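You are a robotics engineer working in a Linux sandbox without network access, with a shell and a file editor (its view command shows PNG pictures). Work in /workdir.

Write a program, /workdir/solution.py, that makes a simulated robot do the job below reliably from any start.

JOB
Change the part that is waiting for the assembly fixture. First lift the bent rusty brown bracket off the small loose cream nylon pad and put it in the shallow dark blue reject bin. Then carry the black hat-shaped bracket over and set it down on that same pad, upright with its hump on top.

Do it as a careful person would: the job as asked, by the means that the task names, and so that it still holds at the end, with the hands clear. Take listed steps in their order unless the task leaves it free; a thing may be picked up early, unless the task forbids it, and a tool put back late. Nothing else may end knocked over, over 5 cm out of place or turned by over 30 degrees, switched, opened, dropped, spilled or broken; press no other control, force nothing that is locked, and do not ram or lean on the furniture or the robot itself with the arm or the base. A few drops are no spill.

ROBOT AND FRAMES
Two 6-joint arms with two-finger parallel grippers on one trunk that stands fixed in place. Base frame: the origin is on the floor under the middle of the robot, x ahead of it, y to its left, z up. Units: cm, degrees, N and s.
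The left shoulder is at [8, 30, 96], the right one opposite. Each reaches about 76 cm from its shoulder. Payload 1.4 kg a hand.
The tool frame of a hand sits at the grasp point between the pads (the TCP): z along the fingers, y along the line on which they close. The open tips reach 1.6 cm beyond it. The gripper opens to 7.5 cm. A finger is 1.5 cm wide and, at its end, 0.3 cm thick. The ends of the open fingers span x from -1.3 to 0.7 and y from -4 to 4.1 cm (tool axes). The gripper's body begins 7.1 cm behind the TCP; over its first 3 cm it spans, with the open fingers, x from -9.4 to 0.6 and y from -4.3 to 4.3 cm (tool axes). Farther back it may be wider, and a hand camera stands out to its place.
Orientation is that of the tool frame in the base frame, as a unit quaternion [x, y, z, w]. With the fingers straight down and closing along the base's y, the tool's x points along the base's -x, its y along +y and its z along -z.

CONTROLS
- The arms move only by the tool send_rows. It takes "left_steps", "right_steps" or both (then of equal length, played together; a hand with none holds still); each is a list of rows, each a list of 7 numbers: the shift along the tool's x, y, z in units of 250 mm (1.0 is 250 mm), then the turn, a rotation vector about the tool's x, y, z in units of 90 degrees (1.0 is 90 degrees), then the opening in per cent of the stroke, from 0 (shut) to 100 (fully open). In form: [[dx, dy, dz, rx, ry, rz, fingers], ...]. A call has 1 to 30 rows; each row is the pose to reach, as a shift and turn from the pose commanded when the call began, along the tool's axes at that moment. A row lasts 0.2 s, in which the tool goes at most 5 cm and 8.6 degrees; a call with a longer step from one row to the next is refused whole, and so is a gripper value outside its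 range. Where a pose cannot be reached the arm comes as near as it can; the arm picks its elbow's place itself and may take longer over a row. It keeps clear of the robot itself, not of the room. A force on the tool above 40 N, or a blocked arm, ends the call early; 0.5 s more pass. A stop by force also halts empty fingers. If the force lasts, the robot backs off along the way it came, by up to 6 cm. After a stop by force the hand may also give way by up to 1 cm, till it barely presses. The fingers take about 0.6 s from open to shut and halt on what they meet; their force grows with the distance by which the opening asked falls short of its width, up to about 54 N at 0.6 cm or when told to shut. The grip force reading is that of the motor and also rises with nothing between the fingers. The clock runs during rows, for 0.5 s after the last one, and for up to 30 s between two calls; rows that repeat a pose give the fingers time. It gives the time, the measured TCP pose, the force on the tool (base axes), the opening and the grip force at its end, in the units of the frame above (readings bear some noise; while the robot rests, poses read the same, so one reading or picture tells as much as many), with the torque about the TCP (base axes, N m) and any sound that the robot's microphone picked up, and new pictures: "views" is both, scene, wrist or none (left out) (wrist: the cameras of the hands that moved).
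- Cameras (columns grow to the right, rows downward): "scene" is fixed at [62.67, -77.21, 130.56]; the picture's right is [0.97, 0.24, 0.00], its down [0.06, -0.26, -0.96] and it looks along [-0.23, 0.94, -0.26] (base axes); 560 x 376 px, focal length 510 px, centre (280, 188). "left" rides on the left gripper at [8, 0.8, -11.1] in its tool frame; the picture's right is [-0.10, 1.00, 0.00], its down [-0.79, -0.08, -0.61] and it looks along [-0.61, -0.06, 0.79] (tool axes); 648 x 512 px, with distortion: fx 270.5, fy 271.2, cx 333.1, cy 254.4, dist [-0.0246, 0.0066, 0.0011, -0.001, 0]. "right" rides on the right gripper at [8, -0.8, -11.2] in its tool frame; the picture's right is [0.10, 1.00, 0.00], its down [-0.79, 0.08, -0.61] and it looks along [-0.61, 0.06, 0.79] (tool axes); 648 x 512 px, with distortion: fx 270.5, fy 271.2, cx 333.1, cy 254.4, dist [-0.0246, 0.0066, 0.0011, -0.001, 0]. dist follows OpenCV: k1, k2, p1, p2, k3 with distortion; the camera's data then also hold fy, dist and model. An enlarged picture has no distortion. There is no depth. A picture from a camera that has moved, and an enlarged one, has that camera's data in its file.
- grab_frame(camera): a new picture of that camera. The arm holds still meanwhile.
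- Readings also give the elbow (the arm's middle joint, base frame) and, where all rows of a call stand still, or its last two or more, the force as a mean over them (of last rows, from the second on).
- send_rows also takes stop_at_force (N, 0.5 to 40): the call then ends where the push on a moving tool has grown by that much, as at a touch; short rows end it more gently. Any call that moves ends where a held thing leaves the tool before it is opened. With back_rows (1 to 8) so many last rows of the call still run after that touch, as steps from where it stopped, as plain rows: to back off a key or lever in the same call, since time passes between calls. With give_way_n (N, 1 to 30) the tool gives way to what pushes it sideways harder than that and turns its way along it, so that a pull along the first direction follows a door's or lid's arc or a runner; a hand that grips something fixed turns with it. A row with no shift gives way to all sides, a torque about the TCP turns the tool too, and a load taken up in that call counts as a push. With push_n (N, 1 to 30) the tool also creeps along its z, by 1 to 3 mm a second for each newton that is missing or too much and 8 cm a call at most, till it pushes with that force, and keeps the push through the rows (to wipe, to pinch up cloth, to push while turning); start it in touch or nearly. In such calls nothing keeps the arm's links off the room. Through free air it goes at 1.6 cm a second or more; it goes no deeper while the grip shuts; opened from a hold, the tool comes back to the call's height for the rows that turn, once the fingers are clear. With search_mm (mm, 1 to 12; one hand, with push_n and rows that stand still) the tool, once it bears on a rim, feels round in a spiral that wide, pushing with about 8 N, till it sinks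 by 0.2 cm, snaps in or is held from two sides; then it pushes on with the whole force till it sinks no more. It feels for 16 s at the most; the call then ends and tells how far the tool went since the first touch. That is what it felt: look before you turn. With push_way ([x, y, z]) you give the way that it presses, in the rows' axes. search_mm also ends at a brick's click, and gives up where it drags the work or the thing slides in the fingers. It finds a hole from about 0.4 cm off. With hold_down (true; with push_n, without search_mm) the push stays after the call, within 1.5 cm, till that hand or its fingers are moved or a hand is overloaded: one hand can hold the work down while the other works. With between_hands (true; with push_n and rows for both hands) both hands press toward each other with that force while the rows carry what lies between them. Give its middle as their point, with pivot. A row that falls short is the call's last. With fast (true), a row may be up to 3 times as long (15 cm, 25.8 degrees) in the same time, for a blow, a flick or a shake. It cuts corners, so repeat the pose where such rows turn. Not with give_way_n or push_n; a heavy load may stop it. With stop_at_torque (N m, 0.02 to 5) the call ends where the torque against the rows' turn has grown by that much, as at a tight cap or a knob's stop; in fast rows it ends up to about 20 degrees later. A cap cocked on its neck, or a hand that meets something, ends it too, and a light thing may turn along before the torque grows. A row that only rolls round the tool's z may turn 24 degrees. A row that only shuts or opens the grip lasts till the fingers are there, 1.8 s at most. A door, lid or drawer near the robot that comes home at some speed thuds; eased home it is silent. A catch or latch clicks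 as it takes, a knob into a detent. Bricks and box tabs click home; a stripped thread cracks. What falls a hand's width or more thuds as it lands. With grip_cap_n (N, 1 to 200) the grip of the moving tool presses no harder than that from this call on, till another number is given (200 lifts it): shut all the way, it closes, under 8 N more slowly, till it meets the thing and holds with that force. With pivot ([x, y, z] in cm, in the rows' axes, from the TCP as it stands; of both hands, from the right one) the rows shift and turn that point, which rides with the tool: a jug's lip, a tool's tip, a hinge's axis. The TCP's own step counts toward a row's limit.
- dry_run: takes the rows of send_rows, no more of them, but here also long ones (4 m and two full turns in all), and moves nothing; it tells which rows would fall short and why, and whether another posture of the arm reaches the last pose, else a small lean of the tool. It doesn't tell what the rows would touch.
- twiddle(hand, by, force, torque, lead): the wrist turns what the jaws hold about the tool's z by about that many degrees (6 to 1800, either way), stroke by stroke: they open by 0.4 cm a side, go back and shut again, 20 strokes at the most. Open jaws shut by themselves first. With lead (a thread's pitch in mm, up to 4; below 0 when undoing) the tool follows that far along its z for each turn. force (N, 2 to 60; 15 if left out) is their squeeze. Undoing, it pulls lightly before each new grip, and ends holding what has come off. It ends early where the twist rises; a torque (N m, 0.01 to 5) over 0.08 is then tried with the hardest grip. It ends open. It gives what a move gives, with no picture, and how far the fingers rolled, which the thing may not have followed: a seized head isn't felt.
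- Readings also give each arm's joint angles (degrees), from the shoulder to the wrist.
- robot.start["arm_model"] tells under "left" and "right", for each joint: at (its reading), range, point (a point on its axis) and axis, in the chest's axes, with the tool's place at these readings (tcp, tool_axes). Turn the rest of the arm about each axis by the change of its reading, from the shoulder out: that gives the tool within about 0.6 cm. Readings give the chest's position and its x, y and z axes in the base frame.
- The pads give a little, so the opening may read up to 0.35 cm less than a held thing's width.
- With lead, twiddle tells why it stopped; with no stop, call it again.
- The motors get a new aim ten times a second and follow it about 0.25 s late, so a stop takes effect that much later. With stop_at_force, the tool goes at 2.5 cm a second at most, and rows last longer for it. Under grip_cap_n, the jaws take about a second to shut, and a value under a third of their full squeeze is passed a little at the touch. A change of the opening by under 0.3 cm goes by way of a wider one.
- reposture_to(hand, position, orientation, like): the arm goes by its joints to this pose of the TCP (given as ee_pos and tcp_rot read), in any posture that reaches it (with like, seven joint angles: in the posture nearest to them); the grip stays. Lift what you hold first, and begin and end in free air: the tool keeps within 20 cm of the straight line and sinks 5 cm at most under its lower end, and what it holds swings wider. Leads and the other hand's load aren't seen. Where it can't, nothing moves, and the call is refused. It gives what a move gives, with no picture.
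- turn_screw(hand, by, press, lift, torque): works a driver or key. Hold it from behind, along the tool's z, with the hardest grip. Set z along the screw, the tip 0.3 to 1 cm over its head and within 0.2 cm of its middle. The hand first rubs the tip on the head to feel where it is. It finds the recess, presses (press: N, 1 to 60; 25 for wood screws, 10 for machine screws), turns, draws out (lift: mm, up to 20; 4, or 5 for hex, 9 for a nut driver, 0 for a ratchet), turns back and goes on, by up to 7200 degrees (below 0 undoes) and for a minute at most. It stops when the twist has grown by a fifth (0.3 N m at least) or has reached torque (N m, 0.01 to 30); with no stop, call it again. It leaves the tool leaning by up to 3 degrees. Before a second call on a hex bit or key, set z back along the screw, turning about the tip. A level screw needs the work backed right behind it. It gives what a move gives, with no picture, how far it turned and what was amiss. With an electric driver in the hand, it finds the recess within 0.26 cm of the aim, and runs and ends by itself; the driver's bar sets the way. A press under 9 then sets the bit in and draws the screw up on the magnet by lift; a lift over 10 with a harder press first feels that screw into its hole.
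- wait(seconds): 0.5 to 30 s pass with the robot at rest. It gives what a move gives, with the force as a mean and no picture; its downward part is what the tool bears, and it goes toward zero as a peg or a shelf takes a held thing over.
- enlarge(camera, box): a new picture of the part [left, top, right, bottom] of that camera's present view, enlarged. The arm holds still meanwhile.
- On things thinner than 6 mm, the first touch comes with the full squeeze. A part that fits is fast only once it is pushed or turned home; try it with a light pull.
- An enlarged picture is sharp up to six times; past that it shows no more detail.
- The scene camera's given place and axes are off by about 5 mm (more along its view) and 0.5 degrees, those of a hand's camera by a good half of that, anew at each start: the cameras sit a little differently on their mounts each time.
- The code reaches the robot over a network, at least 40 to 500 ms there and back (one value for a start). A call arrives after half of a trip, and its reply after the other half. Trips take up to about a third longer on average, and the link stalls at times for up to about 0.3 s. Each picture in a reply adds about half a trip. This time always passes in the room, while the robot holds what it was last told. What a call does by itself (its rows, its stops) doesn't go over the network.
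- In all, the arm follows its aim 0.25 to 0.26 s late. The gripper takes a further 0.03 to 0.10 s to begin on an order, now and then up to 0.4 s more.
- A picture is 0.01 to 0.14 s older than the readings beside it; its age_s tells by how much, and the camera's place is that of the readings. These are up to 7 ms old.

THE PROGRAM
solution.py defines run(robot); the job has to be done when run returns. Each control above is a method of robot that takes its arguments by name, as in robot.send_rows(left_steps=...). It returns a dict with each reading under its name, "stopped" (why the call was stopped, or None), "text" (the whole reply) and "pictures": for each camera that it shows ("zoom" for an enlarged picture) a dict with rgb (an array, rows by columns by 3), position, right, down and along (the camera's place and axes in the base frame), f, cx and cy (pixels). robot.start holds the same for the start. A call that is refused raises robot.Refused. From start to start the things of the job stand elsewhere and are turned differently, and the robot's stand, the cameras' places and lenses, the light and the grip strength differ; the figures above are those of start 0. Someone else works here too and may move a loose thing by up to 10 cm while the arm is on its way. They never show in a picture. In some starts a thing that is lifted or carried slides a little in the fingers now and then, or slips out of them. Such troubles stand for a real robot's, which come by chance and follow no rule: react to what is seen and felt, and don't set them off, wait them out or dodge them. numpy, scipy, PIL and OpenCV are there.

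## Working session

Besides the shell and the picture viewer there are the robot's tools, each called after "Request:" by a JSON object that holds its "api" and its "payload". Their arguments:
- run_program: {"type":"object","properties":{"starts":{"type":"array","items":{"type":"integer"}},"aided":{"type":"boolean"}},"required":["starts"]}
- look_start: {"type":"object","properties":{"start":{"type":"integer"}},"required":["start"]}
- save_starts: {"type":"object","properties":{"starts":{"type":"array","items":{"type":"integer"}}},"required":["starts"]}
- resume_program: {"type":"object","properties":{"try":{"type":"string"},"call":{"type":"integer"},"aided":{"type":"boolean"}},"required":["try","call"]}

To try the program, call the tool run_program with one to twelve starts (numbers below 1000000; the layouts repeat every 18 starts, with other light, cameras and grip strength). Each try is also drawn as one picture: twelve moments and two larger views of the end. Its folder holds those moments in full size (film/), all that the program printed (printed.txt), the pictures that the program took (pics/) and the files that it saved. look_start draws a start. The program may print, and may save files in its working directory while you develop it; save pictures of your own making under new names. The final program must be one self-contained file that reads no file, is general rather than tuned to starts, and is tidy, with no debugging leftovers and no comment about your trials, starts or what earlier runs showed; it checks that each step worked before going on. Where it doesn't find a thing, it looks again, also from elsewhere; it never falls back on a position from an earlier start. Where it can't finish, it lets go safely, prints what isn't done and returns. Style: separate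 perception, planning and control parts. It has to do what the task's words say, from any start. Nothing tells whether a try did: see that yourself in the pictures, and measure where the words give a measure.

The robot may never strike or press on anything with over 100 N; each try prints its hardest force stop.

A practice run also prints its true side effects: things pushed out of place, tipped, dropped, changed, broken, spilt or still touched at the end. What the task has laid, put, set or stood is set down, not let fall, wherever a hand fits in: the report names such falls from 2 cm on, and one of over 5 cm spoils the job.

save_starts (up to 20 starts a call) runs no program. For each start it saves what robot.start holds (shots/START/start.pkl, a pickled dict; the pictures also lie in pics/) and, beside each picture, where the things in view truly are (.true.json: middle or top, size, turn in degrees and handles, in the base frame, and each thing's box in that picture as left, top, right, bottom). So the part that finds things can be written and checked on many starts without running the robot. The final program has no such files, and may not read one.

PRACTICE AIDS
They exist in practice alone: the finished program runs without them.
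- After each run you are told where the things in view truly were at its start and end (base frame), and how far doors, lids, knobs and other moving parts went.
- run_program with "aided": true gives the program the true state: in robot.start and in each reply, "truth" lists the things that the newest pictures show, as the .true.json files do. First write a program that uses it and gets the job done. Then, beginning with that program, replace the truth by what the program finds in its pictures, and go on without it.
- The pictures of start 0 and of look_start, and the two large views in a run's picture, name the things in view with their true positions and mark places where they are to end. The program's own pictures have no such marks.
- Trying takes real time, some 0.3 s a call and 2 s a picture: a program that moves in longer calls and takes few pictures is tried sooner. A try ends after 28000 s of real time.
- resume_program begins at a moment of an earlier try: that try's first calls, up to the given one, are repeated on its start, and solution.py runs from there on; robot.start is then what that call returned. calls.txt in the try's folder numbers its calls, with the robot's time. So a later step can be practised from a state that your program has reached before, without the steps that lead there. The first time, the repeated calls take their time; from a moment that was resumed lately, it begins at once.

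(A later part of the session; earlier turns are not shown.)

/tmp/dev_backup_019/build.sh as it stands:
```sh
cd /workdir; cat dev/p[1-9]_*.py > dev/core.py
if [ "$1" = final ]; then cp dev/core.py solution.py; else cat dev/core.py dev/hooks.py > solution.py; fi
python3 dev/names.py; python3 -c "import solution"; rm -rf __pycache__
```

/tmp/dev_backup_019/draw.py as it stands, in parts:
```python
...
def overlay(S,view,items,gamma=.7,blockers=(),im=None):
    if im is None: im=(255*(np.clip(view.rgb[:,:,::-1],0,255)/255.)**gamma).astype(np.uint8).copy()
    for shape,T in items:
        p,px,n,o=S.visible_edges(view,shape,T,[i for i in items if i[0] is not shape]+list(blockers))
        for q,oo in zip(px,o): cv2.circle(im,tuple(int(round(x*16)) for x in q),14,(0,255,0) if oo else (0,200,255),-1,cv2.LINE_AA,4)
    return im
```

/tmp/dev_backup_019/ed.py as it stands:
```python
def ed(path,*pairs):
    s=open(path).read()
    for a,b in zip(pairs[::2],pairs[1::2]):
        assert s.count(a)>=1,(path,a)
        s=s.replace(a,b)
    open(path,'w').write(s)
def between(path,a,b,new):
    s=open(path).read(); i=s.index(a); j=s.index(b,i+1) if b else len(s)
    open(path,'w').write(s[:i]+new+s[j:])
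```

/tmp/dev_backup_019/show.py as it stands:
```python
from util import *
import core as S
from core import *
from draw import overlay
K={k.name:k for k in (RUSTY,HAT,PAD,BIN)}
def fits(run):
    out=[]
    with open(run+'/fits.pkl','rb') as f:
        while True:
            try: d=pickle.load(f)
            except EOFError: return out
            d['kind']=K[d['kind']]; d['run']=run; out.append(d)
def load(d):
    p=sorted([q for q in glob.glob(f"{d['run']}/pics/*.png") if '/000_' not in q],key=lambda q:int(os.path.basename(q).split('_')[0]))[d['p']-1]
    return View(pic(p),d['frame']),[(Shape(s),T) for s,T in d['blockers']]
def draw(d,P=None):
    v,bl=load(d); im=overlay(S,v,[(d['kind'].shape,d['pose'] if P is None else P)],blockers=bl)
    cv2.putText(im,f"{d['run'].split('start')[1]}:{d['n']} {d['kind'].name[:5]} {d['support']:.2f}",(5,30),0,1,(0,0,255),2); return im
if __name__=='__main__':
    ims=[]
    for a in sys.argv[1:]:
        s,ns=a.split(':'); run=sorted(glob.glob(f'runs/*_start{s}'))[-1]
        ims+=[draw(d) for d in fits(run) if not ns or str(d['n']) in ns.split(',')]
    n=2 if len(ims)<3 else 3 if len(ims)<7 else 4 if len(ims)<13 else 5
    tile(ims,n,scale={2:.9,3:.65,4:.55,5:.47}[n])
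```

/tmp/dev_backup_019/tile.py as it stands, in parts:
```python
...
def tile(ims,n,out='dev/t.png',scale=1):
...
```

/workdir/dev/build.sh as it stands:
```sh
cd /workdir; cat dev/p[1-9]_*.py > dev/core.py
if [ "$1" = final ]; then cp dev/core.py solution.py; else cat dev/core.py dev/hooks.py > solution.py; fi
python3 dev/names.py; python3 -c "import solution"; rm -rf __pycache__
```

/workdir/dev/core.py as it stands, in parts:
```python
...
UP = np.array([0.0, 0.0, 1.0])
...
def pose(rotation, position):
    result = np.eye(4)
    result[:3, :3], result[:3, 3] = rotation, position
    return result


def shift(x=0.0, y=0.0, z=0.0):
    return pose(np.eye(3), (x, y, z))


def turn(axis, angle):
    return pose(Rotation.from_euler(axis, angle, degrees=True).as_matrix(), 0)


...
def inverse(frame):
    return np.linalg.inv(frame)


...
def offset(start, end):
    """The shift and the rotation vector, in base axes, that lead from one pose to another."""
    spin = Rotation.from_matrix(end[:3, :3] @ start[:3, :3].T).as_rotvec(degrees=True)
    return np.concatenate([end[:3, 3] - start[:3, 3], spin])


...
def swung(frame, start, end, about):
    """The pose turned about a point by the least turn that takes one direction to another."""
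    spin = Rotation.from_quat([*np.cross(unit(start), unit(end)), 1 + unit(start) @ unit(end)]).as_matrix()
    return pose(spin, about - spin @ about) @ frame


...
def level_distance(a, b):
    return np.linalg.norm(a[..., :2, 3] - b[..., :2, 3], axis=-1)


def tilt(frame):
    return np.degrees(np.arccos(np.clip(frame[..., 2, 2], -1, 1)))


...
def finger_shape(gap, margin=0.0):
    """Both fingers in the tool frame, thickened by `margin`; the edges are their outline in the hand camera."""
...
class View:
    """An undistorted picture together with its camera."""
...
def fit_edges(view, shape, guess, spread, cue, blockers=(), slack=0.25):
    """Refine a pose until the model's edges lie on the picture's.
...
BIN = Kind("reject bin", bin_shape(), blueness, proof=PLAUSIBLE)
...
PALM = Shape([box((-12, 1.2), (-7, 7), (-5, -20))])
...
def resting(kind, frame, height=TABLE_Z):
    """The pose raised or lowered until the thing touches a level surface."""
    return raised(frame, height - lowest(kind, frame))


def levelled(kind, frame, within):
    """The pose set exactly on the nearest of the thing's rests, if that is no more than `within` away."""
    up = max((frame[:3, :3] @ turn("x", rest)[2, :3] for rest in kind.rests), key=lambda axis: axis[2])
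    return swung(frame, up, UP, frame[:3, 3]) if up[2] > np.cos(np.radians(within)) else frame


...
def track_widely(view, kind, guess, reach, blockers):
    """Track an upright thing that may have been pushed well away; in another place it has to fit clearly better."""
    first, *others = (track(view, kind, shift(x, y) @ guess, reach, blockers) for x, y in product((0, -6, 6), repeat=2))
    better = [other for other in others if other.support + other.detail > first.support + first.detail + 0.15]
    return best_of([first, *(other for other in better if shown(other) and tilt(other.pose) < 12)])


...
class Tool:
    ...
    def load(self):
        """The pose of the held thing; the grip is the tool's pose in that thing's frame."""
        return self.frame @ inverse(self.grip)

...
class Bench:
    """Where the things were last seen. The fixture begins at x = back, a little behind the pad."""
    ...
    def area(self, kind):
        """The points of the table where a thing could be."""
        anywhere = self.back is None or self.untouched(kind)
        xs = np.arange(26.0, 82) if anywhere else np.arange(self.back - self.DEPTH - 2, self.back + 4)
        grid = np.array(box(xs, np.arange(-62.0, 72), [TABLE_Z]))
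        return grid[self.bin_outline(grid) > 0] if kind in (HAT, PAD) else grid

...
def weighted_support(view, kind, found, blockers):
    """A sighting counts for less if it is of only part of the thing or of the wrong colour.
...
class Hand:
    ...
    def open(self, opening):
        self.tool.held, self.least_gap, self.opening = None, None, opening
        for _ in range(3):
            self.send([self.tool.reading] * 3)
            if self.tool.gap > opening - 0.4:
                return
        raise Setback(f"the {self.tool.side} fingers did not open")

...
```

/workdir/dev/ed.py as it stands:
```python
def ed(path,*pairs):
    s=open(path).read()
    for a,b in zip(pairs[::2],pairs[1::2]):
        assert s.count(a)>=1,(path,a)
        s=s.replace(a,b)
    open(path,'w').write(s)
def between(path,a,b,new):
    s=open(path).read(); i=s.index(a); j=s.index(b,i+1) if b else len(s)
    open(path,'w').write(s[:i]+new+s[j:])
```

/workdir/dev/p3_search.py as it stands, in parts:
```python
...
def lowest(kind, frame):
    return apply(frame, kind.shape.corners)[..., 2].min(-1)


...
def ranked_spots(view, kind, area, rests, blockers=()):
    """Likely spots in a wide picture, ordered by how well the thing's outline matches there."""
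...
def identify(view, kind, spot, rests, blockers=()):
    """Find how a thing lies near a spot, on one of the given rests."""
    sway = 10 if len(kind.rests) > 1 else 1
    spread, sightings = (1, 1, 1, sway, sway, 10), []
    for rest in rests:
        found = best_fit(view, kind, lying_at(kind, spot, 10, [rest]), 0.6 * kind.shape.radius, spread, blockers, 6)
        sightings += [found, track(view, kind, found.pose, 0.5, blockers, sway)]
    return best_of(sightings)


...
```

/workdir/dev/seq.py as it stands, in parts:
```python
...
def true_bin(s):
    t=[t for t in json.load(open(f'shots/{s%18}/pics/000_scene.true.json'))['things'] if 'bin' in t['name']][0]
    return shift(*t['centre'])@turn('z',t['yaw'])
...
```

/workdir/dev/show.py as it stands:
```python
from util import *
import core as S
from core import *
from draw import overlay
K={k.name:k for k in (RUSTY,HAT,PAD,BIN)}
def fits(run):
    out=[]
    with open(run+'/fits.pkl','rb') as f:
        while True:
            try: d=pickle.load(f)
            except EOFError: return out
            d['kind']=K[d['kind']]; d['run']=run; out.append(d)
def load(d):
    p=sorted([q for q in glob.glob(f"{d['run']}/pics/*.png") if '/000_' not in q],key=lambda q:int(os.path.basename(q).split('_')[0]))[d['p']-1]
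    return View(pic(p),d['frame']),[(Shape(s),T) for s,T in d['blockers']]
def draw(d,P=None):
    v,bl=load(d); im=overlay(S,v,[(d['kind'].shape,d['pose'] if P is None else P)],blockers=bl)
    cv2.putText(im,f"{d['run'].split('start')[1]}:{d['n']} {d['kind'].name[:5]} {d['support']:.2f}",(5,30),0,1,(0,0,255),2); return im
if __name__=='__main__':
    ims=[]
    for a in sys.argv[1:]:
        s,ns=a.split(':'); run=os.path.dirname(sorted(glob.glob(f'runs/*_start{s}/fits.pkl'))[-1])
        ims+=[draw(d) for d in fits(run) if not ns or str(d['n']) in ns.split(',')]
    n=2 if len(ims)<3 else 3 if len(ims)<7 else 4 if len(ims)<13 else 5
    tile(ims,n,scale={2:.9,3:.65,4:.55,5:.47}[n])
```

View /workdir/dev/t.png

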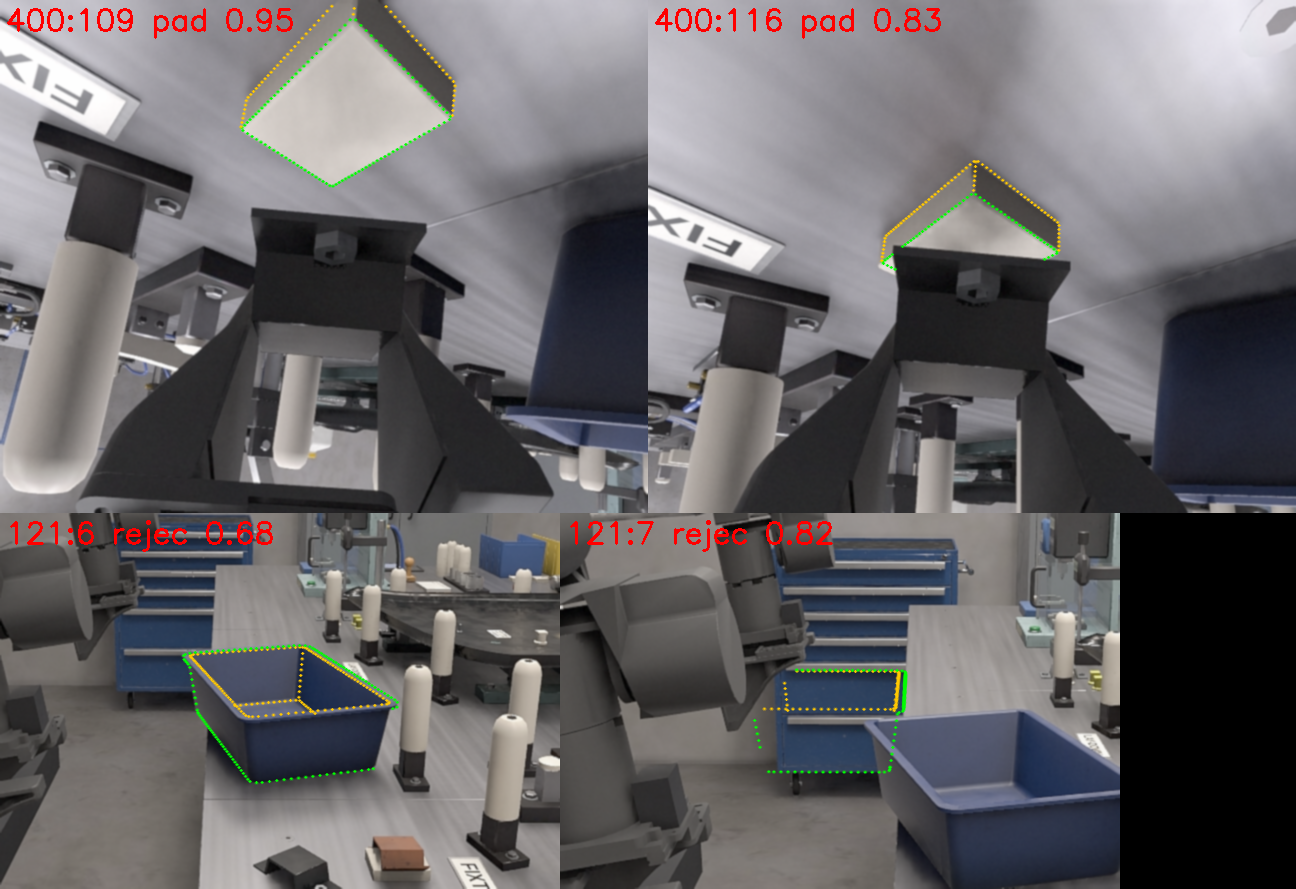

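Request:
{"api": "run_program", "payload": {"starts": [1017,1036,121,126,1079,331,274,259,1048,276,1028,1070]}}

```text
start 1017: the program ran to its end; ended at 25 s after 13 calls; force stops 0; side effects: none; picture: runs/046_start1017/film.png
truly, at the start (base frame, cm): bent rusty bracket middle [63.0, -4.4, 91.9], turned -90.0 degrees; blue reject bin middle [50.3, 35.3, 95.0], turned -179.0 degrees; black hat bracket middle [64.7, -27.5, 91.1], turned 0.0 degrees; spare nylon rest pad middle [63.0, -4.6, 90.7], turned -90.0 degrees; fixture clamp switch middle [73.3, -39.0, 98.8], turned to 0.0 degrees (shut 0.0, open 90.0)
truly, at the end (base frame, cm): bent rusty bracket middle [63.0, -4.4, 91.9], turned -90.0 degrees; blue reject bin middle [50.3, 35.3, 95.0], turned -179.0 degrees; black hat bracket middle [64.7, -27.5, 91.1], turned 0.0 degrees; spare nylon rest pad middle [63.0, -4.6, 90.7], turned -90.0 degrees
truly, parts that move: fixture clamp switch turns from 0 (shut) to 90 (open) degrees: 0 at the start, 0 to 0 on the way, 0 at the end

start 1036: the program ran to its end; ended at 19 s after 11 calls; force stops 0; side effects: none; picture: runs/046_start1036/film.png
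truly, at the start (base frame, cm): bent rusty bracket middle [53.0, 9.4, 91.9], turned -90.0 degrees; blue reject bin middle [45.8, 34.4, 95.0], turned -7.0 degrees; black hat bracket middle [41.1, -3.8, 91.1], turned -79.0 degrees; spare nylon rest pad middle [53.0, 9.2, 90.7], turned -90.0 degrees
truly, at the end (base frame, cm): bent rusty bracket middle [53.0, 9.4, 91.9], turned -90.0 degrees; blue reject bin middle [45.8, 34.4, 95.0], turned -7.0 degrees; black hat bracket middle [41.1, -3.8, 91.1], turned -79.0 degrees; spare nylon rest pad middle [53.0, 9.2, 90.7], turned -90.0 degrees

start 121: the program ran to its end; ended at 23 s after 11 calls; force stops 0; side effects: none; picture: runs/046_start121/film.png
truly, at the start (base frame, cm): bent rusty bracket middle [63.0, -7.7, 91.9], turned -90.0 degrees; blue reject bin middle [52.9, 30.2, 95.0], turned 16.0 degrees; black hat bracket middle [52.2, -9.5, 91.1], turned -53.0 degrees; spare nylon rest pad middle [63.0, -7.9, 90.7], turned -90.0 degrees
truly, at the end (base frame, cm): bent rusty bracket middle [63.0, -7.7, 91.9], turned -90.0 degrees; blue reject bin middle [52.9, 30.2, 95.0], turned 16.0 degrees; black hat bracket middle [52.2, -9.5, 91.1], turned -53.0 degrees; spare nylon rest pad middle [63.0, -7.9, 90.7], turned -90.0 degrees

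start 126: the program ran to its end; ended at 21 s after 11 calls; force stops 0; side effects: none; picture: runs/046_start126/film.png
truly, at the start (base frame, cm): bent rusty bracket middle [58.0, 14.8, 91.9], turned -90.0 degrees; blue reject bin middle [48.7, 49.7, 95.0], turned -25.0 degrees; black hat bracket middle [54.2, -9.8, 91.1], turned 64.0 degrees; spare nylon rest pad middle [58.0, 14.6, 90.7], turned -90.0 degrees
truly, at the end (base frame, cm): bent rusty bracket middle [58.0, 14.8, 91.9], turned -90.0 degrees; blue reject bin middle [48.7, 49.7, 95.0], turned -25.0 degrees; black hat bracket middle [54.2, -9.8, 91.1], turned 64.0 degrees; spare nylon rest pad middle [58.0, 14.6, 90.7], turned -90.0 degrees

start 1079: the program ran to its end; ended at 23 s after 11 calls; force stops 0; side effects: none; picture: runs/046_start1079/film.png
truly, at the start (base frame, cm): bent rusty bracket middle [68.0, -16.6, 91.9], turned -90.0 degrees; blue reject bin middle [57.8, 16.2, 95.0], turned 178.0 degrees; black hat bracket middle [59.8, -30.9, 91.1], turned 113.0 degrees; spare nylon rest pad middle [68.0, -16.8, 90.7], turned -90.0 degrees
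truly, at the end (base frame, cm): bent rusty bracket middle [68.0, -16.6, 91.9], turned -90.0 degrees; blue reject bin middle [57.8, 16.2, 95.0], turned 178.0 degrees; black hat bracket middle [59.8, -30.9, 91.1], turned 113.0 degrees; spare nylon rest pad middle [68.0, -16.8, 90.7], turned -90.0 degrees

start 331: the program ran to its end; ended at 21 s after 12 calls; force stops 0; side effects: none; picture: runs/046_start331/film.png
truly, at the start (base frame, cm): bent rusty bracket middle [58.0, -9.5, 91.9], turned -90.0 degrees; blue reject bin middle [51.8, 15.2, 95.0], turned -132.0 degrees; black hat bracket middle [50.6, -31.3, 91.1], turned -157.0 degrees; spare nylon rest pad middle [58.0, -9.7, 90.7], turned -90.0 degrees
truly, at the end (base frame, cm): bent rusty bracket middle [58.0, -9.5, 91.9], turned -90.0 degrees; blue reject bin middle [51.8, 15.2, 95.0], turned -132.0 degrees; black hat bracket middle [50.6, -31.3, 91.1], turned -157.0 degrees; spare nylon rest pad middle [58.0, -9.7, 90.7], turned -90.0 degrees

start 274: the program ran to its end; ended at 25 s after 13 calls; force stops 0; side effects: none; picture: runs/046_start274/film.png
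truly, at the start (base frame, cm): bent rusty bracket middle [58.0, -5.0, 91.9], turned -90.0 degrees; blue reject bin middle [49.2, 24.0, 95.0], turned 167.0 degrees; black hat bracket middle [51.0, -32.8, 91.1], turned -68.0 degrees; spare nylon rest pad middle [58.0, -5.2, 90.7], turned -90.0 degrees
truly, at the end (base frame, cm): bent rusty bracket middle [58.0, -5.0, 91.9], turned -90.0 degrees; blue reject bin middle [49.2, 24.0, 95.0], turned 167.0 degrees; black hat bracket middle [51.0, -32.8, 91.1], turned -68.0 degrees; spare nylon rest pad middle [58.0, -5.2, 90.7], turned -90.0 degrees

start 259: the program ran to its end; ended at 45 s after 25 calls; force stops 0; side effects: none; picture: runs/046_start259/film.png
truly, at the start (base frame, cm): bent rusty bracket middle [58.0, -9.5, 91.9], turned -90.0 degrees; blue reject bin middle [51.8, 15.2, 95.0], turned -132.0 degrees; black hat bracket middle [50.6, -31.3, 91.1], turned -157.0 degrees; spare nylon rest pad middle [58.0, -9.7, 90.7], turned -90.0 degrees
truly, at the end (base frame, cm): bent rusty bracket middle [58.0, -9.5, 91.9], turned -90.0 degrees; blue reject bin middle [51.8, 15.2, 95.0], turned -132.0 degrees; black hat bracket middle [50.6, -31.3, 91.1], turned -157.0 degrees; spare nylon rest pad middle [58.0, -9.7, 90.7], turned -90.0 degrees
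truly, parts that move: fixture clamp switch turns from 0 (shut) to 90 (open) degrees: 0 at the start, 0 to 0 on the way, 0 at the end; main switch turns from 0 (shut) to 90 (open) degrees: 90 at the start, 90 to 90 on the way, 90 at the end; reset button slides from 0 (shut) to 4 (open) mm: -0 at the start, -0 to -0 on the way, -0 at the end

start 1048: the program ran to its end; ended at 25 s after 13 calls; force stops 0; side effects: none; picture: runs/046_start1048/film.png
truly, at the start (base frame, cm): bent rusty bracket middle [58.0, -5.0, 91.9], turned -90.0 degrees; blue reject bin middle [49.2, 24.0, 95.0], turned 167.0 degrees; black hat bracket middle [51.0, -32.8, 91.1], turned -68.0 degrees; spare nylon rest pad middle [58.0, -5.2, 90.7], turned -90.0 degrees
truly, at the end (base frame, cm): bent rusty bracket middle [58.0, -5.0, 91.9], turned -90.0 degrees; blue reject bin middle [49.2, 24.0, 95.0], turned 167.0 degrees; black hat bracket middle [51.0, -32.8, 91.1], turned -68.0 degrees; spare nylon rest pad middle [58.0, -5.2, 90.7], turned -90.0 degrees

start 276: the program ran to its end; ended at 19 s after 11 calls; force stops 0; side effects: none; picture: runs/046_start276/film.png
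truly, at the start (base frame, cm): bent rusty bracket middle [53.0, -6.1, 91.9], turned -90.0 degrees; blue reject bin middle [43.3, 26.5, 95.0], turned -13.0 degrees; black hat bracket middle [41.7, -25.2, 91.1], turned -55.0 degrees; spare nylon rest pad middle [53.0, -6.3, 90.7], turned -90.0 degrees
truly, at the end (base frame, cm): bent rusty bracket middle [53.0, -6.1, 91.9], turned -90.0 degrees; blue reject bin middle [43.3, 26.5, 95.0], turned -13.0 degrees; black hat bracket middle [41.7, -25.2, 91.1], turned -55.0 degrees; spare nylon rest pad middle [53.0, -6.3, 90.7], turned -90.0 degrees; fixture clamp switch middle [63.3, -44.0, 98.8], turned to 0.0 degrees (shut 0.0, open 90.0)
truly, parts that move: fixture clamp switch turns from 0 (shut) to 90 (open) degrees: 0 at the start, 0 to 0 on the way, 0 at the end

start 1028: the program ran to its end; ended at 25 s after 12 calls; force stops 0; side effects: none; picture: runs/046_start1028/film.png
truly, at the start (base frame, cm): bent rusty bracket middle [63.0, -13.3, 91.9], turned -90.0 degrees; blue reject bin middle [52.7, 15.2, 95.0], turned -11.0 degrees; black hat bracket middle [50.6, -19.0, 91.1], turned 58.0 degrees; spare nylon rest pad middle [63.0, -13.5, 90.7], turned -90.0 degrees
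truly, at the end (base frame, cm): bent rusty bracket middle [63.0, -13.3, 91.9], turned -90.0 degrees; blue reject bin middle [52.7, 15.2, 95.0], turned -11.0 degrees; black hat bracket middle [50.6, -19.0, 91.1], turned 58.0 degrees; spare nylon rest pad middle [63.0, -13.5, 90.7], turned -90.0 degrees

start 1070: the program ran to its end; ended at 20 s after 11 calls; force stops 0; side effects: none; picture: runs/046_start1070/film.png
truly, at the start (base frame, cm): bent rusty bracket middle [58.0, -0.3, 91.9], turned -90.0 degrees; blue reject bin middle [49.6, 22.6, 95.0], turned -1.0 degrees; black hat bracket middle [50.5, -17.8, 91.1], turned 125.0 degrees; spare nylon rest pad middle [58.0, -0.5, 90.7], turned -90.0 degrees
truly, at the end (base frame, cm): bent rusty bracket middle [58.0, -0.3, 91.9], turned -90.0 degrees; blue reject bin middle [49.6, 22.6, 95.0], turned -1.0 degrees; black hat bracket middle [50.5, -17.8, 91.1], turned 125.0 degrees; spare nylon rest pad middle [58.0, -0.5, 90.7], turned -90.0 degrees
```

```bash
cd /workdir && sh dev/build.sh && cat > dev/t39.py <<'E'
from seq import *
def views(run):
    H=pickle.load(open(run+'/home.pkl','rb')); V=[]
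    for d in H['views']:
        v=View.__new__(View); v.rgb=d['rgb'].astype(np.float32); v.focal=d['focal']; v.centre=d['centre']; v.frame=d['frame']; v.size=np.array(v.rgb.shape[1::-1])
        V.append((v,d['tool'],[(finger_shape(d['gap'],.12),d['tool']),(PALM,d['tool'])]))
    return H,V
def near_yaw(T,P): return T if T[:3,0]@P[:3,0]>0 else T@turn('z',180)
if __name__=='__main__':
    ims=[]
    for run in sorted(glob.glob('runs/046*')):
        H,V=views(run); K=resting(BIN,levelled(BIN,H['scene'],45)); T=near_yaw(true_bin(int(run.split('start')[1])),K)
        print(run[9:],offset(T,H['scene'])[[0,1,2,5]].round(1))
        for v,tool,bl in V:
            f=track_widely(v,BIN,K,5,bl); rel=inverse(tool)@f.pose
            up=swung(tool,f.pose[:3,2],UP,tool[:3,3])@rel; yw=pose((K@inverse(rel))[:3,:3],tool[:3,3])@rel
            print('     ',f's{f.support:.2f} v{f.seen:.2f} d{f.detail:.2f}',offset(T,f.pose).round(1),'lev',offset(T,up)[:3].round(1),'yaw',offset(T,yw)[:3].round(1))
            ims.append(overlay(S,v,[(BIN.shape,f.pose)],blockers=bl))
    tile(ims[:24],6,scale=.45)
E
python3 dev/t39.py
```

```text
start1017 [ 2.   6.2 -1.8  0.9]
      s0.95 v0.30 d0.95 [ 1.4  0.6 -1.3 -2.4  3.7 -4.6] lev [2.1 1.  0.7] yaw [1.3 3.6 0.7]
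      s0.90 v0.78 d0.90 [-0.1 -0.9  0.   0.5  1.5 -1.6] lev [ 0.1 -1.   0.7] yaw [-0.1  0.2  0.7]
      s0.87 v1.00 d0.89 [-1.8  3.5 -0.7 -1.9 -5.6  4.9] lev [-2.9  3.9 -1. ] yaw [ 1.8  2.1 -1. ]
start1028 [ 0.8  0.  -0.   0.5]
      s0.86 v0.31 d0.89 [ 0.5 -1.4  2.1 -1.  -3.1 -1.9] lev [-0.  -1.2  0.3] yaw [ 0.6 -0.1  0.3]
      s0.60 v0.26 d0.75 [ 3.7 -2.   1.9 -2.1 -5.  -7.7] lev [ 2.9 -1.6 -1.4] yaw [ 4.9  3.  -1.4]
      s0.81 v0.88 d0.84 [ 1.9 -0.2 -2.3  0.2  2.5 -1.1] lev [ 2.4 -0.3 -1.2] yaw [ 1.1  0.5 -1.2]
start1036 [ 0.   5.4 -2.  -0.2]
      s0.62 v0.30 d0.61 [ 1.3  1.   0.  -3.9  4.4 -7.8] lev [2.  1.6 2.2] yaw [1.  4.6 2.2]
      s0.83 v0.82 d0.85 [ 0.7 -0.1  0.6  1.2  0.3 -1.9] lev [ 0.7 -0.3  0.6] yaw [0.6 0.3 0.6]
      s0.81 v1.00 d0.84 [ 2.9  1.3 -0.1  2.4  3.6 -1.1] lev [ 3.6  0.9 -1.3] yaw [ 2.5  1.3 -1.3]
start1048 [-1.5  0.8  2.5  0.5]
      s0.74 v0.29 d0.85 [-0.1 -0.1 -1.6 -2.   3.2  1.7] lev [ 0.6  0.3 -0.4] yaw [ 0.5 -0.2 -0.4]
      s0.73 v0.76 d0.84 [-0.  -0.4 -1.7 -2.1  3.8  1.5] lev [ 0.7 -0.  -0.3] yaw [ 0.6 -0.5 -0.3]
      s0.89 v0.98 d0.88 [ 0.9  2.3  0.   5.6  7.  -0.5] lev [ 2.3  1.2 -2.3] yaw [ 1.4  1.6 -2.3]
start1070 [0.5 0.8 0.  0.1]
      s0.60 v0.31 d0.72 [-0.6  0.7 -1.4  3.   5.4  4.9] lev [0.4 0.3 1.3] yaw [-0.3 -1.9  1.3]
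      s0.73 v0.84 d0.81 [-0.2  0.4 -2.2 -1.2  4.8  2.4] lev [ 0.7  0.6 -0.2] yaw [ 0.5 -0.4 -0.2]
      s0.76 v0.81 d0.85 [0.8 1.5 2.7 3.3 0.1 1.6] lev [ 0.9  1.  -0.3] yaw [ 2.3  0.3 -0.3]
start1079 [-1.7 -3.2  1.7 -1. ]
      s0.78 v0.12 d0.78 [ 1.7  0.9 -0.8  1.9  3.8  2.8] lev [2.3 0.6 2. ] yaw [ 1.3 -1.7  2. ]
      s0.79 v0.84 d0.85 [0.8 0.6 0.4 0.3 0.9 1.7] lev [0.9 0.6 1. ] yaw [ 0.3 -1.   1. ]
      s0.77 v0.56 d0.82 [-1.7 -1.3  1.8 -2.  -3.4 -3. ] lev [-2.2 -1.   1.6] yaw [-3.7  0.   1.6]
start121 [ 0.5 -0.6 -0.4 -0.7]
      s0.68 v0.18 d0.68 [ 3.9 -1.5 -2.3 -0.2 -5.3 -1.5] lev [ 2.7 -1.4 -5.2] yaw [ 2.7 -1.  -5.2]
      s0.75 v0.75 d0.85 [ 0.5  0.3 -0.1  0.2  1.5  0.4] lev [0.8 0.3 0.6] yaw [ 0.8 -0.3  0.6]
      s0.81 v0.90 d0.84 [ 3.1  1.8  1.3  3.1  1.2 -2.2] lev [ 3.3  1.3 -1.4] yaw [ 1.7  2.1 -1.4]
start126 [ 1.2  4.1 -1.7 -0.9]
      s0.89 v0.38 d0.73 [-1.1  1.2  0.9 -3.  -1.7  4.3] lev [-1.4  1.6  1.2] yaw [ 0.4 -0.6  1.2]
      s0.89 v0.68 d0.89 [-0.2  0.7  0.7 -3.9 -2.7  4.5] lev [-0.7  1.3  0.8] yaw [ 1.2 -1.   0.8]
      s0.95 v1.00 d0.96 [ 0.1  1.9 -0.6 -1.2 -3.4  0.8] lev [-0.6  2.1 -0.4] yaw [ 2.   1.3 -0.4]
start259 [-0.1 -0.6  0.   2.3]
      s0.89 v0.52 d0.70 [-0.1 -0.5  0.6 -3.2 -0.2  2.3] lev [-0.2  0.   0.7] yaw [-0.2  0.   0.7]
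      s0.83 v0.58 d0.84 [ 0.8  0.4  1.3 -1.5 -0.5  2.4] lev [0.7 0.7 0.7] yaw [0.7 0.6 0.7]
      s0.89 v0.72 d0.92 [-2.8  0.7 -1.3 -0.6  4.8  1.6] lev [-2.   0.8  1.3] yaw [-2.6  1.1  1.3]
start274 [ 0.1  4.1  0.9 -1.1]
      s0.70 v0.24 d0.77 [-2.5  2.4  2.3  0.8 -1.5  2.3] lev [-2.8  2.3  1.8] yaw [-3.   1.   1.8]
      s0.83 v0.75 d0.84 [-0.7 -0.1 -1.2 -2.5  4.  -0.4] lev [0.  0.4 0.2] yaw [-0.   0.1  0.2]
      s0.85 v0.98 d0.84 [ 1.4  2.1 -0.2  5.2  7.5 -0.6] lev [ 2.8  1.1 -1.8] yaw [ 3.2  0.9 -1.8]
start276 [-2.9 -2.2 -0.2 -3.3]
      s0.78 v0.30 d0.72 [-0.1 -2.  -0.6 -1.4  1.4 -4.3] lev [ 0.2 -1.8 -0.3] yaw [ 0.2 -1.4 -0.3]
      s0.83 v0.80 d0.89 [ 0.  -0.7  0.2  1.7  0.3 -2.5] lev [ 0.1 -1.   0.4] yaw [ 0.  -1.3  0.4]
      s0.89 v0.94 d0.75 [ 3.3 -0.3 -0.4  0.5  2.5 -4.9] lev [ 3.7 -0.4  0. ] yaw [2.2 0.2 0. ]
start331 [-4.6  0.2 -1.2  3.2]
      s0.94 v0.23 d0.94 [ 1.4  0.7  1.5 -0.2 -2.1  4.2] lev [1.  0.7 0.4] yaw [0.8 0.3 0.4]
      s0.81 v0.57 d0.81 [ 0.6  0.6  2.  -1.6 -1.3  2.1] lev [0.4 0.9 1. ] yaw [0.6 1.4 1. ]
      s0.97 v0.72 d0.93 [-1.4  2.6 -2.2  1.1  4.   4.3] lev [-0.5  2.4 -1.2] yaw [ 0.3  2.  -1.2]
```

View /workdir/dev/t.png

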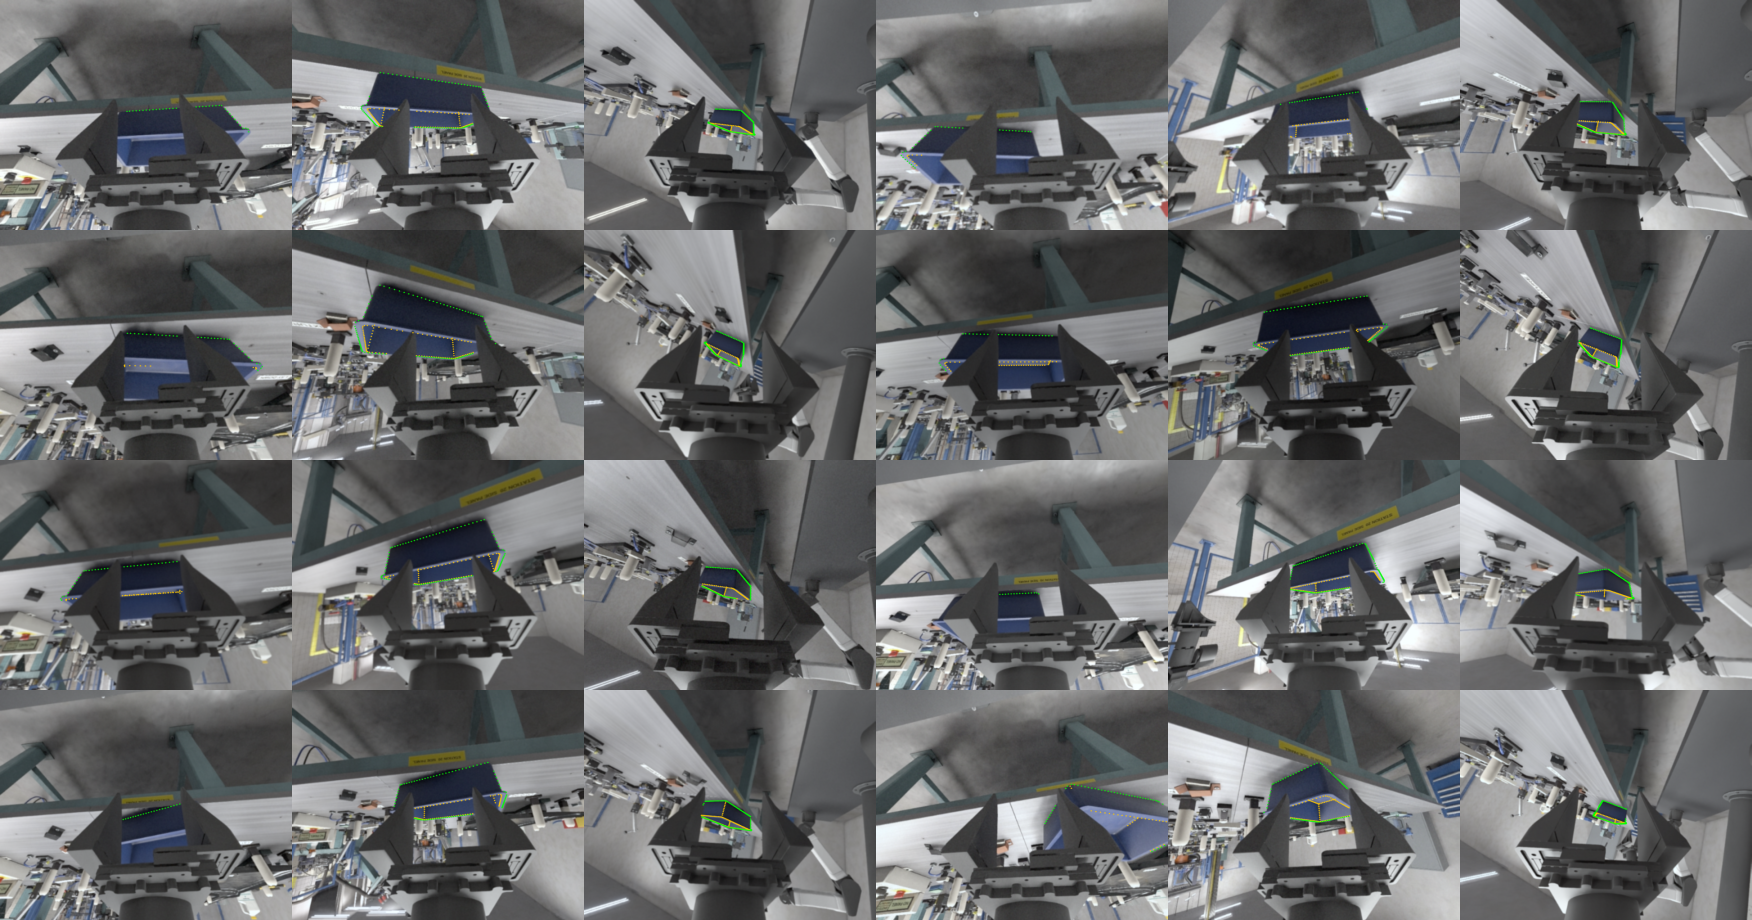

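```bash
cd /workdir && python3 - <<'E'
import sys; sys.path.insert(0,'dev')
from ed import *
ed('dev/p3_search.py',"    sway = 10 if len(kind.rests) > 1 else 1\n","    sway = 10 if len(kind.rests) > 1 else 1\n")
E
cat > dev/t40.py <<'E'
from t39 import *
from multiprocessing import Pool
def one(run):
    H,V=views(run); T=true_bin(int(run.split('start')[1])); out=''
    for v,tool,bl in V[1:]:
        b=Bench(); area=b.area(BIN); o=[]
        for s in [s for s in ranked_spots(v,BIN,area,(0,),bl) if np.linalg.norm((area-s)[:,:2],axis=1).min()<4][:5]:
            f=identify(v,BIN,s,(0,),bl); o.append(f'({level_distance(shift(*s),T):.0f}>{level_distance(f.pose,T):.1f} w{weighted_support(v,BIN,f,bl):.2f} d{f.detail:.2f} t{tilt(f.pose):.0f} z{lowest(BIN,f.pose)-90:.1f} c{f.pose[2,3]-95:.1f})')
        out+=run[14:]+' '+' '.join(o)+'\n'
    return out
if __name__=='__main__':
    with Pool(2) as p: print(''.join(p.map(one,sorted(glob.glob('runs/046*')))))
E
python3 dev/t40.py
```

```text
1017 (5>0.9 w0.90 d0.92 t1 z-0.3 c0.0) (20>24.8 w0.59 d0.67 t4 z-5.5 c-4.4) (23>9.2 w0.24 d0.39 t11 z0.4 c3.6) (36>25.0 w0.36 d0.40 t4 z-0.2 c1.0)
1017 (5>4.5 w0.86 d0.89 t5 z-2.0 c-0.7) (19>6.1 w0.76 d0.73 t3 z0.2 c1.0) (12>3.8 w0.86 d0.89 t6 z-2.0 c-0.6) (74>67.9 w0.33 d0.22 t15 z-4.2 c-0.0)
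1028 (43>51.3 w0.49 d0.76 t2 z0.2 c0.6) (16>15.8 w0.64 d0.77 t10 z-6.9 c-5.1) (6>6.1 w0.61 d0.60 t6 z-3.0 c-1.2) (38>52.5 w0.51 d0.59 t7 z-3.1 c-1.2) (47>49.0 w0.51 d0.48 t4 z-0.4 c0.4)
1028 (11>1.9 w0.81 d0.84 t2 z-2.8 c-2.3) (26>26.6 w0.38 d0.42 t1 z0.7 c1.1) (43>38.5 w0.61 d0.33 t23 z-23.0 c-16.5)
1036 (18>13.6 w0.74 d0.54 t4 z-2.1 c-1.0) (2>0.7 w0.84 d0.85 t1 z0.2 c0.6) (15>22.2 w0.57 d0.63 t1 z0.0 c0.3)
1036 (18>3.7 w0.76 d0.74 t2 z0.4 c0.9) (6>3.1 w0.82 d0.84 t4 z-1.2 c-0.1) (26>28.7 w0.71 d0.73 t6 z-8.5 c-6.8) (44>40.1 w0.38 d0.45 t1 z1.0 c1.3) (35>25.2 w0.47 d0.52 t3 z-0.4 c0.3)
1048 (3>0.4 w0.74 d0.85 t4 z-3.0 c-1.7) (12>11.6 w0.48 d0.36 t2 z0.2 c0.7)
1048 (4>10.4 w0.78 d0.79 t9 z-8.4 c-5.8) (16>1.5 w0.83 d0.87 t8 z-1.9 c0.2) (18>6.3 w0.56 d0.55 t5 z0.3 c1.3) (48>46.6 w0.42 d0.31 t11 z-2.7 c-0.1) (47>52.4 w0.24 d0.40 t7 z-5.7 c-3.9)
1070 (9>5.0 w0.35 d0.42 t4 z-1.3 c-0.0) (2>0.4 w0.73 d0.81 t5 z-3.3 c-2.2)
1070 (17>1.6 w0.75 d0.84 t3 z1.9 c2.8) (28>27.1 w0.60 d0.68 t4 z0.8 c1.6) (3>7.7 w0.64 d0.74 t5 z2.0 c3.3) (42>33.6 w0.33 d0.51 t5 z3.5 c4.7)
1079 (2>1.0 w0.79 d0.86 t1 z0.2 c0.4) (15>9.0 w0.59 d0.70 t3 z-0.4 c0.3) (14>10.9 w0.59 d0.51 t3 z2.7 c3.7)
1079 (4>1.6 w0.65 d0.87 t3 z0.5 c1.0) (52>50.8 w0.44 d0.25 t15 z-14.5 c-10.1) (13>4.0 w0.50 d0.72 t5 z1.1 c2.7) (10>1.7 w0.66 d0.87 t3 z0.4 c1.0) (34>32.2 w0.44 d0.47 t13 z3.3 c7.1)
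121 (2>0.6 w0.75 d0.85 t2 z-0.5 c-0.1) (17>10.9 w0.47 d0.33 t6 z-0.1 c1.0)
121 (13>4.0 w0.81 d0.84 t3 z0.3 c1.3) (12>1.1 w0.84 d0.85 t2 z1.2 c1.8) (61>63.6 w0.29 d0.27 t13 z0.8 c4.0)
126 (13>0.7 w0.82 d0.89 t5 z-0.6 c0.7) (12>0.7 w0.78 d0.87 t5 z-0.5 c0.7) (8>0.7 w0.76 d0.86 t5 z-0.5 c0.7)
126 (4>0.9 w0.95 d0.96 t4 z-1.1 c-0.5) (21>10.9 w0.85 d0.86 t4 z-1.2 c0.0) (61>62.1 w0.46 d0.50 t6 z-3.8 c-2.1)
259 (26>31.9 w0.43 d0.60 t4 z1.3 c2.6) (16>13.2 w0.44 d0.40 t7 z2.5 c4.4)
259 (10>3.6 w0.95 d0.86 t4 z-3.5 c-2.2) (8>2.7 w0.89 d0.87 t4 z-2.7 c-1.4) (19>10.9 w0.51 d0.94 t15 z9.2 c11.9)
274 (5>0.7 w0.80 d0.84 t5 z-2.6 c-1.2) (15>1.0 w0.52 d0.47 t3 z-1.6 c-0.8) (18>17.7 w0.34 d0.30 t3 z0.9 c1.6) (8>0.7 w0.80 d0.84 t5 z-2.6 c-1.2) (25>20.5 w0.58 d0.50 t15 z-15.0 c-10.7)
274 (4>5.3 w0.83 d0.76 t6 z-2.4 c-0.6) (14>8.5 w0.81 d0.79 t6 z-2.1 c-0.5) (16>1.8 w0.86 d0.85 t8 z-2.0 c-0.2) (47>46.5 w0.39 d0.35 t10 z-2.3 c0.1) (55>56.2 w0.28 d0.39 t7 z-6.3 c-4.4)
276 (5>0.7 w0.83 d0.88 t2 z-0.3 c0.2) (16>10.5 w0.28 d0.30 t11 z-1.5 c1.1) (11>0.7 w0.83 d0.89 t2 z-0.3 c0.2) (20>13.3 w0.46 d0.39 t6 z-1.1 c0.3)
276 (17>5.6 w0.58 d0.66 t3 z-0.2 c0.5) (3>3.3 w0.90 d0.76 t2 z-0.8 c-0.4) (31>30.1 w0.33 d0.42 t3 z-0.8 c-0.0) (39>43.3 w0.44 d0.46 t5 z-4.7 c-3.4)
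331 (28>34.6 w0.44 d0.72 t2 z1.7 c2.1) (16>14.6 w0.45 d0.41 t9 z3.2 c6.0) (2>0.9 w0.68 d0.81 t2 z1.4 c2.0)
331 (10>2.9 w0.92 d0.93 t4 z-3.4 c-2.2) (21>14.9 w0.53 d0.62 t6 z-1.0 c0.8) (20>1.7 w0.87 d0.91 t5 z-3.2 c-1.6) (61>61.9 w0.46 d0.45 t12 z8.4 c11.3) (41>39.9 w0.37 d0.35 t4 z0.7 c1.9)
```

```bash
cd /workdir && cat > dev/t41.py <<'E'
from seq import *
from multiprocessing import Pool
def one(run):
    s=int(run.split('start')[1]); T=true_bin(s); out=[]
    for d in fits(run):
        if d['kind'] is not BIN: break
        v,bl=load(d); f=fit_edges(v,BIN.shape,d['pose'],(.05,)*6,BIN.cue,bl,.1)
        out.append((s,level_distance(d['pose'],T),f.support,f.seen,f.detail,*d['pose'][:3,3],tilt(d['pose'])))
    return out
if __name__=='__main__':
    runs={r.split('start')[1]:r for r in sorted(glob.glob('runs/0*')) if int(r[5:8])>=20 and os.path.exists(r+'/fits.pkl')}
    with Pool(2) as p: R=p.map(one,list(runs.values()))
    np.set_printoptions(suppress=True,linewidth=200)
    G=np.array([max([x for x in r if x[1]<7.5],key=lambda x:x[2]) for r in R if r]); F=np.array([x for r in R for x in r if x[1]>=7.5])
    print(len(G),np.percentile(G[:,[2,4]],[0,2,5,10,25,50],axis=0).T.round(2)); print(G[np.argsort(G[:,2]+G[:,4])[:6]].round(2)); print(len(F)); print(F[np.argsort(-F[:,2]-F[:,4])[:14]].round(2))
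E
python3 dev/t41.py; cat runs/046_start259/calls.txt | cut -c1-100 | head -30
```

```text
107 [[0.51 0.63 0.68 0.73 0.79 0.85]
 [0.52 0.58 0.71 0.75 0.78 0.82]]
[[259.     4.64   0.51   1.     0.52  47.39  16.64  94.14   2.52]
 [261.     0.94   0.58   1.     0.55  50.74  34.47  95.27   0.65]
 [331.     4.17   0.63   1.     0.57  47.64  15.43  93.95   3.13]
 [276.     3.71   0.67   0.96   0.64  40.33  24.27  94.76   2.94]
 [265.     0.21   0.68   1.     0.7   53.1   30.26  95.76   0.08]
 [301.     0.27   0.67   1.     0.73  52.74  30.42  94.32   0.8 ]]
20
[[ 244.     29.06    0.8     0.61    0.78   60.14   59.67  105.29    3.12]
 [ 121.     51.57    0.82    0.76    0.59   31.65   77.19   90.64    3.02]
 [1048.     15.48    0.75    0.44    0.64   37.93   13.39  101.27    2.93]
 [ 328.     56.56    0.56    1.      0.53   19.32   72.02   93.93    0.89]
 [ 257.     88.08    0.57    1.      0.49   21.07  101.02   86.49    4.01]
 [ 296.     16.76    0.57    1.      0.43   61.07   10.37   99.22    7.98]
 [ 257.     12.31    0.49    1.      0.43   53.65    6.33   99.98    8.37]
 [ 274.     57.25    0.48    1.      0.43   81.05  -23.57  100.03    1.82]
 [ 217.     62.68    0.36    1.      0.51   54.08  -20.17   97.99    1.48]
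 [1028.     20.9     0.45    1.      0.41   55.34   -5.53   97.56    7.67]
 [ 328.     17.68    0.41    1.      0.4    54.65    7.18  101.07    6.18]
 [ 277.     53.39    0.42    0.63    0.38   68.21  -35.6    91.93    3.69]
 [ 261.     25.42    0.43    1.      0.37   74.35   43.52   98.09    3.28]
 [ 261.     40.45    0.38    1.      0.36   79.89    7.72  101.2     7.98]]
1 1.6 s send_rows
2 4.5 s send_rows
3 6.4 s send_rows
4 8.0 s send_rows
5 11.1 s send_rows
6 11.2 s grab_frame
7 11.9 s enlarge
8 17.1 s send_rows
9 17.3 s grab_frame
10 17.7 s enlarge
11 18.7 s enlarge
12 19.6 s enlarge
13 24.0 s send_rows
14 24.2 s grab_frame
15 27.9 s send_rows
16 32.4 s send_rows
17 32.5 s grab_frame
18 33.0 s enlarge
19 34.0 s enlarge
20 34.9 s enlarge
21 35.8 s grab_frame
22 40.3 s send_rows
23 40.5 s grab_frame
24 44.8 s send_rows
25 45.0 s grab_frame
```

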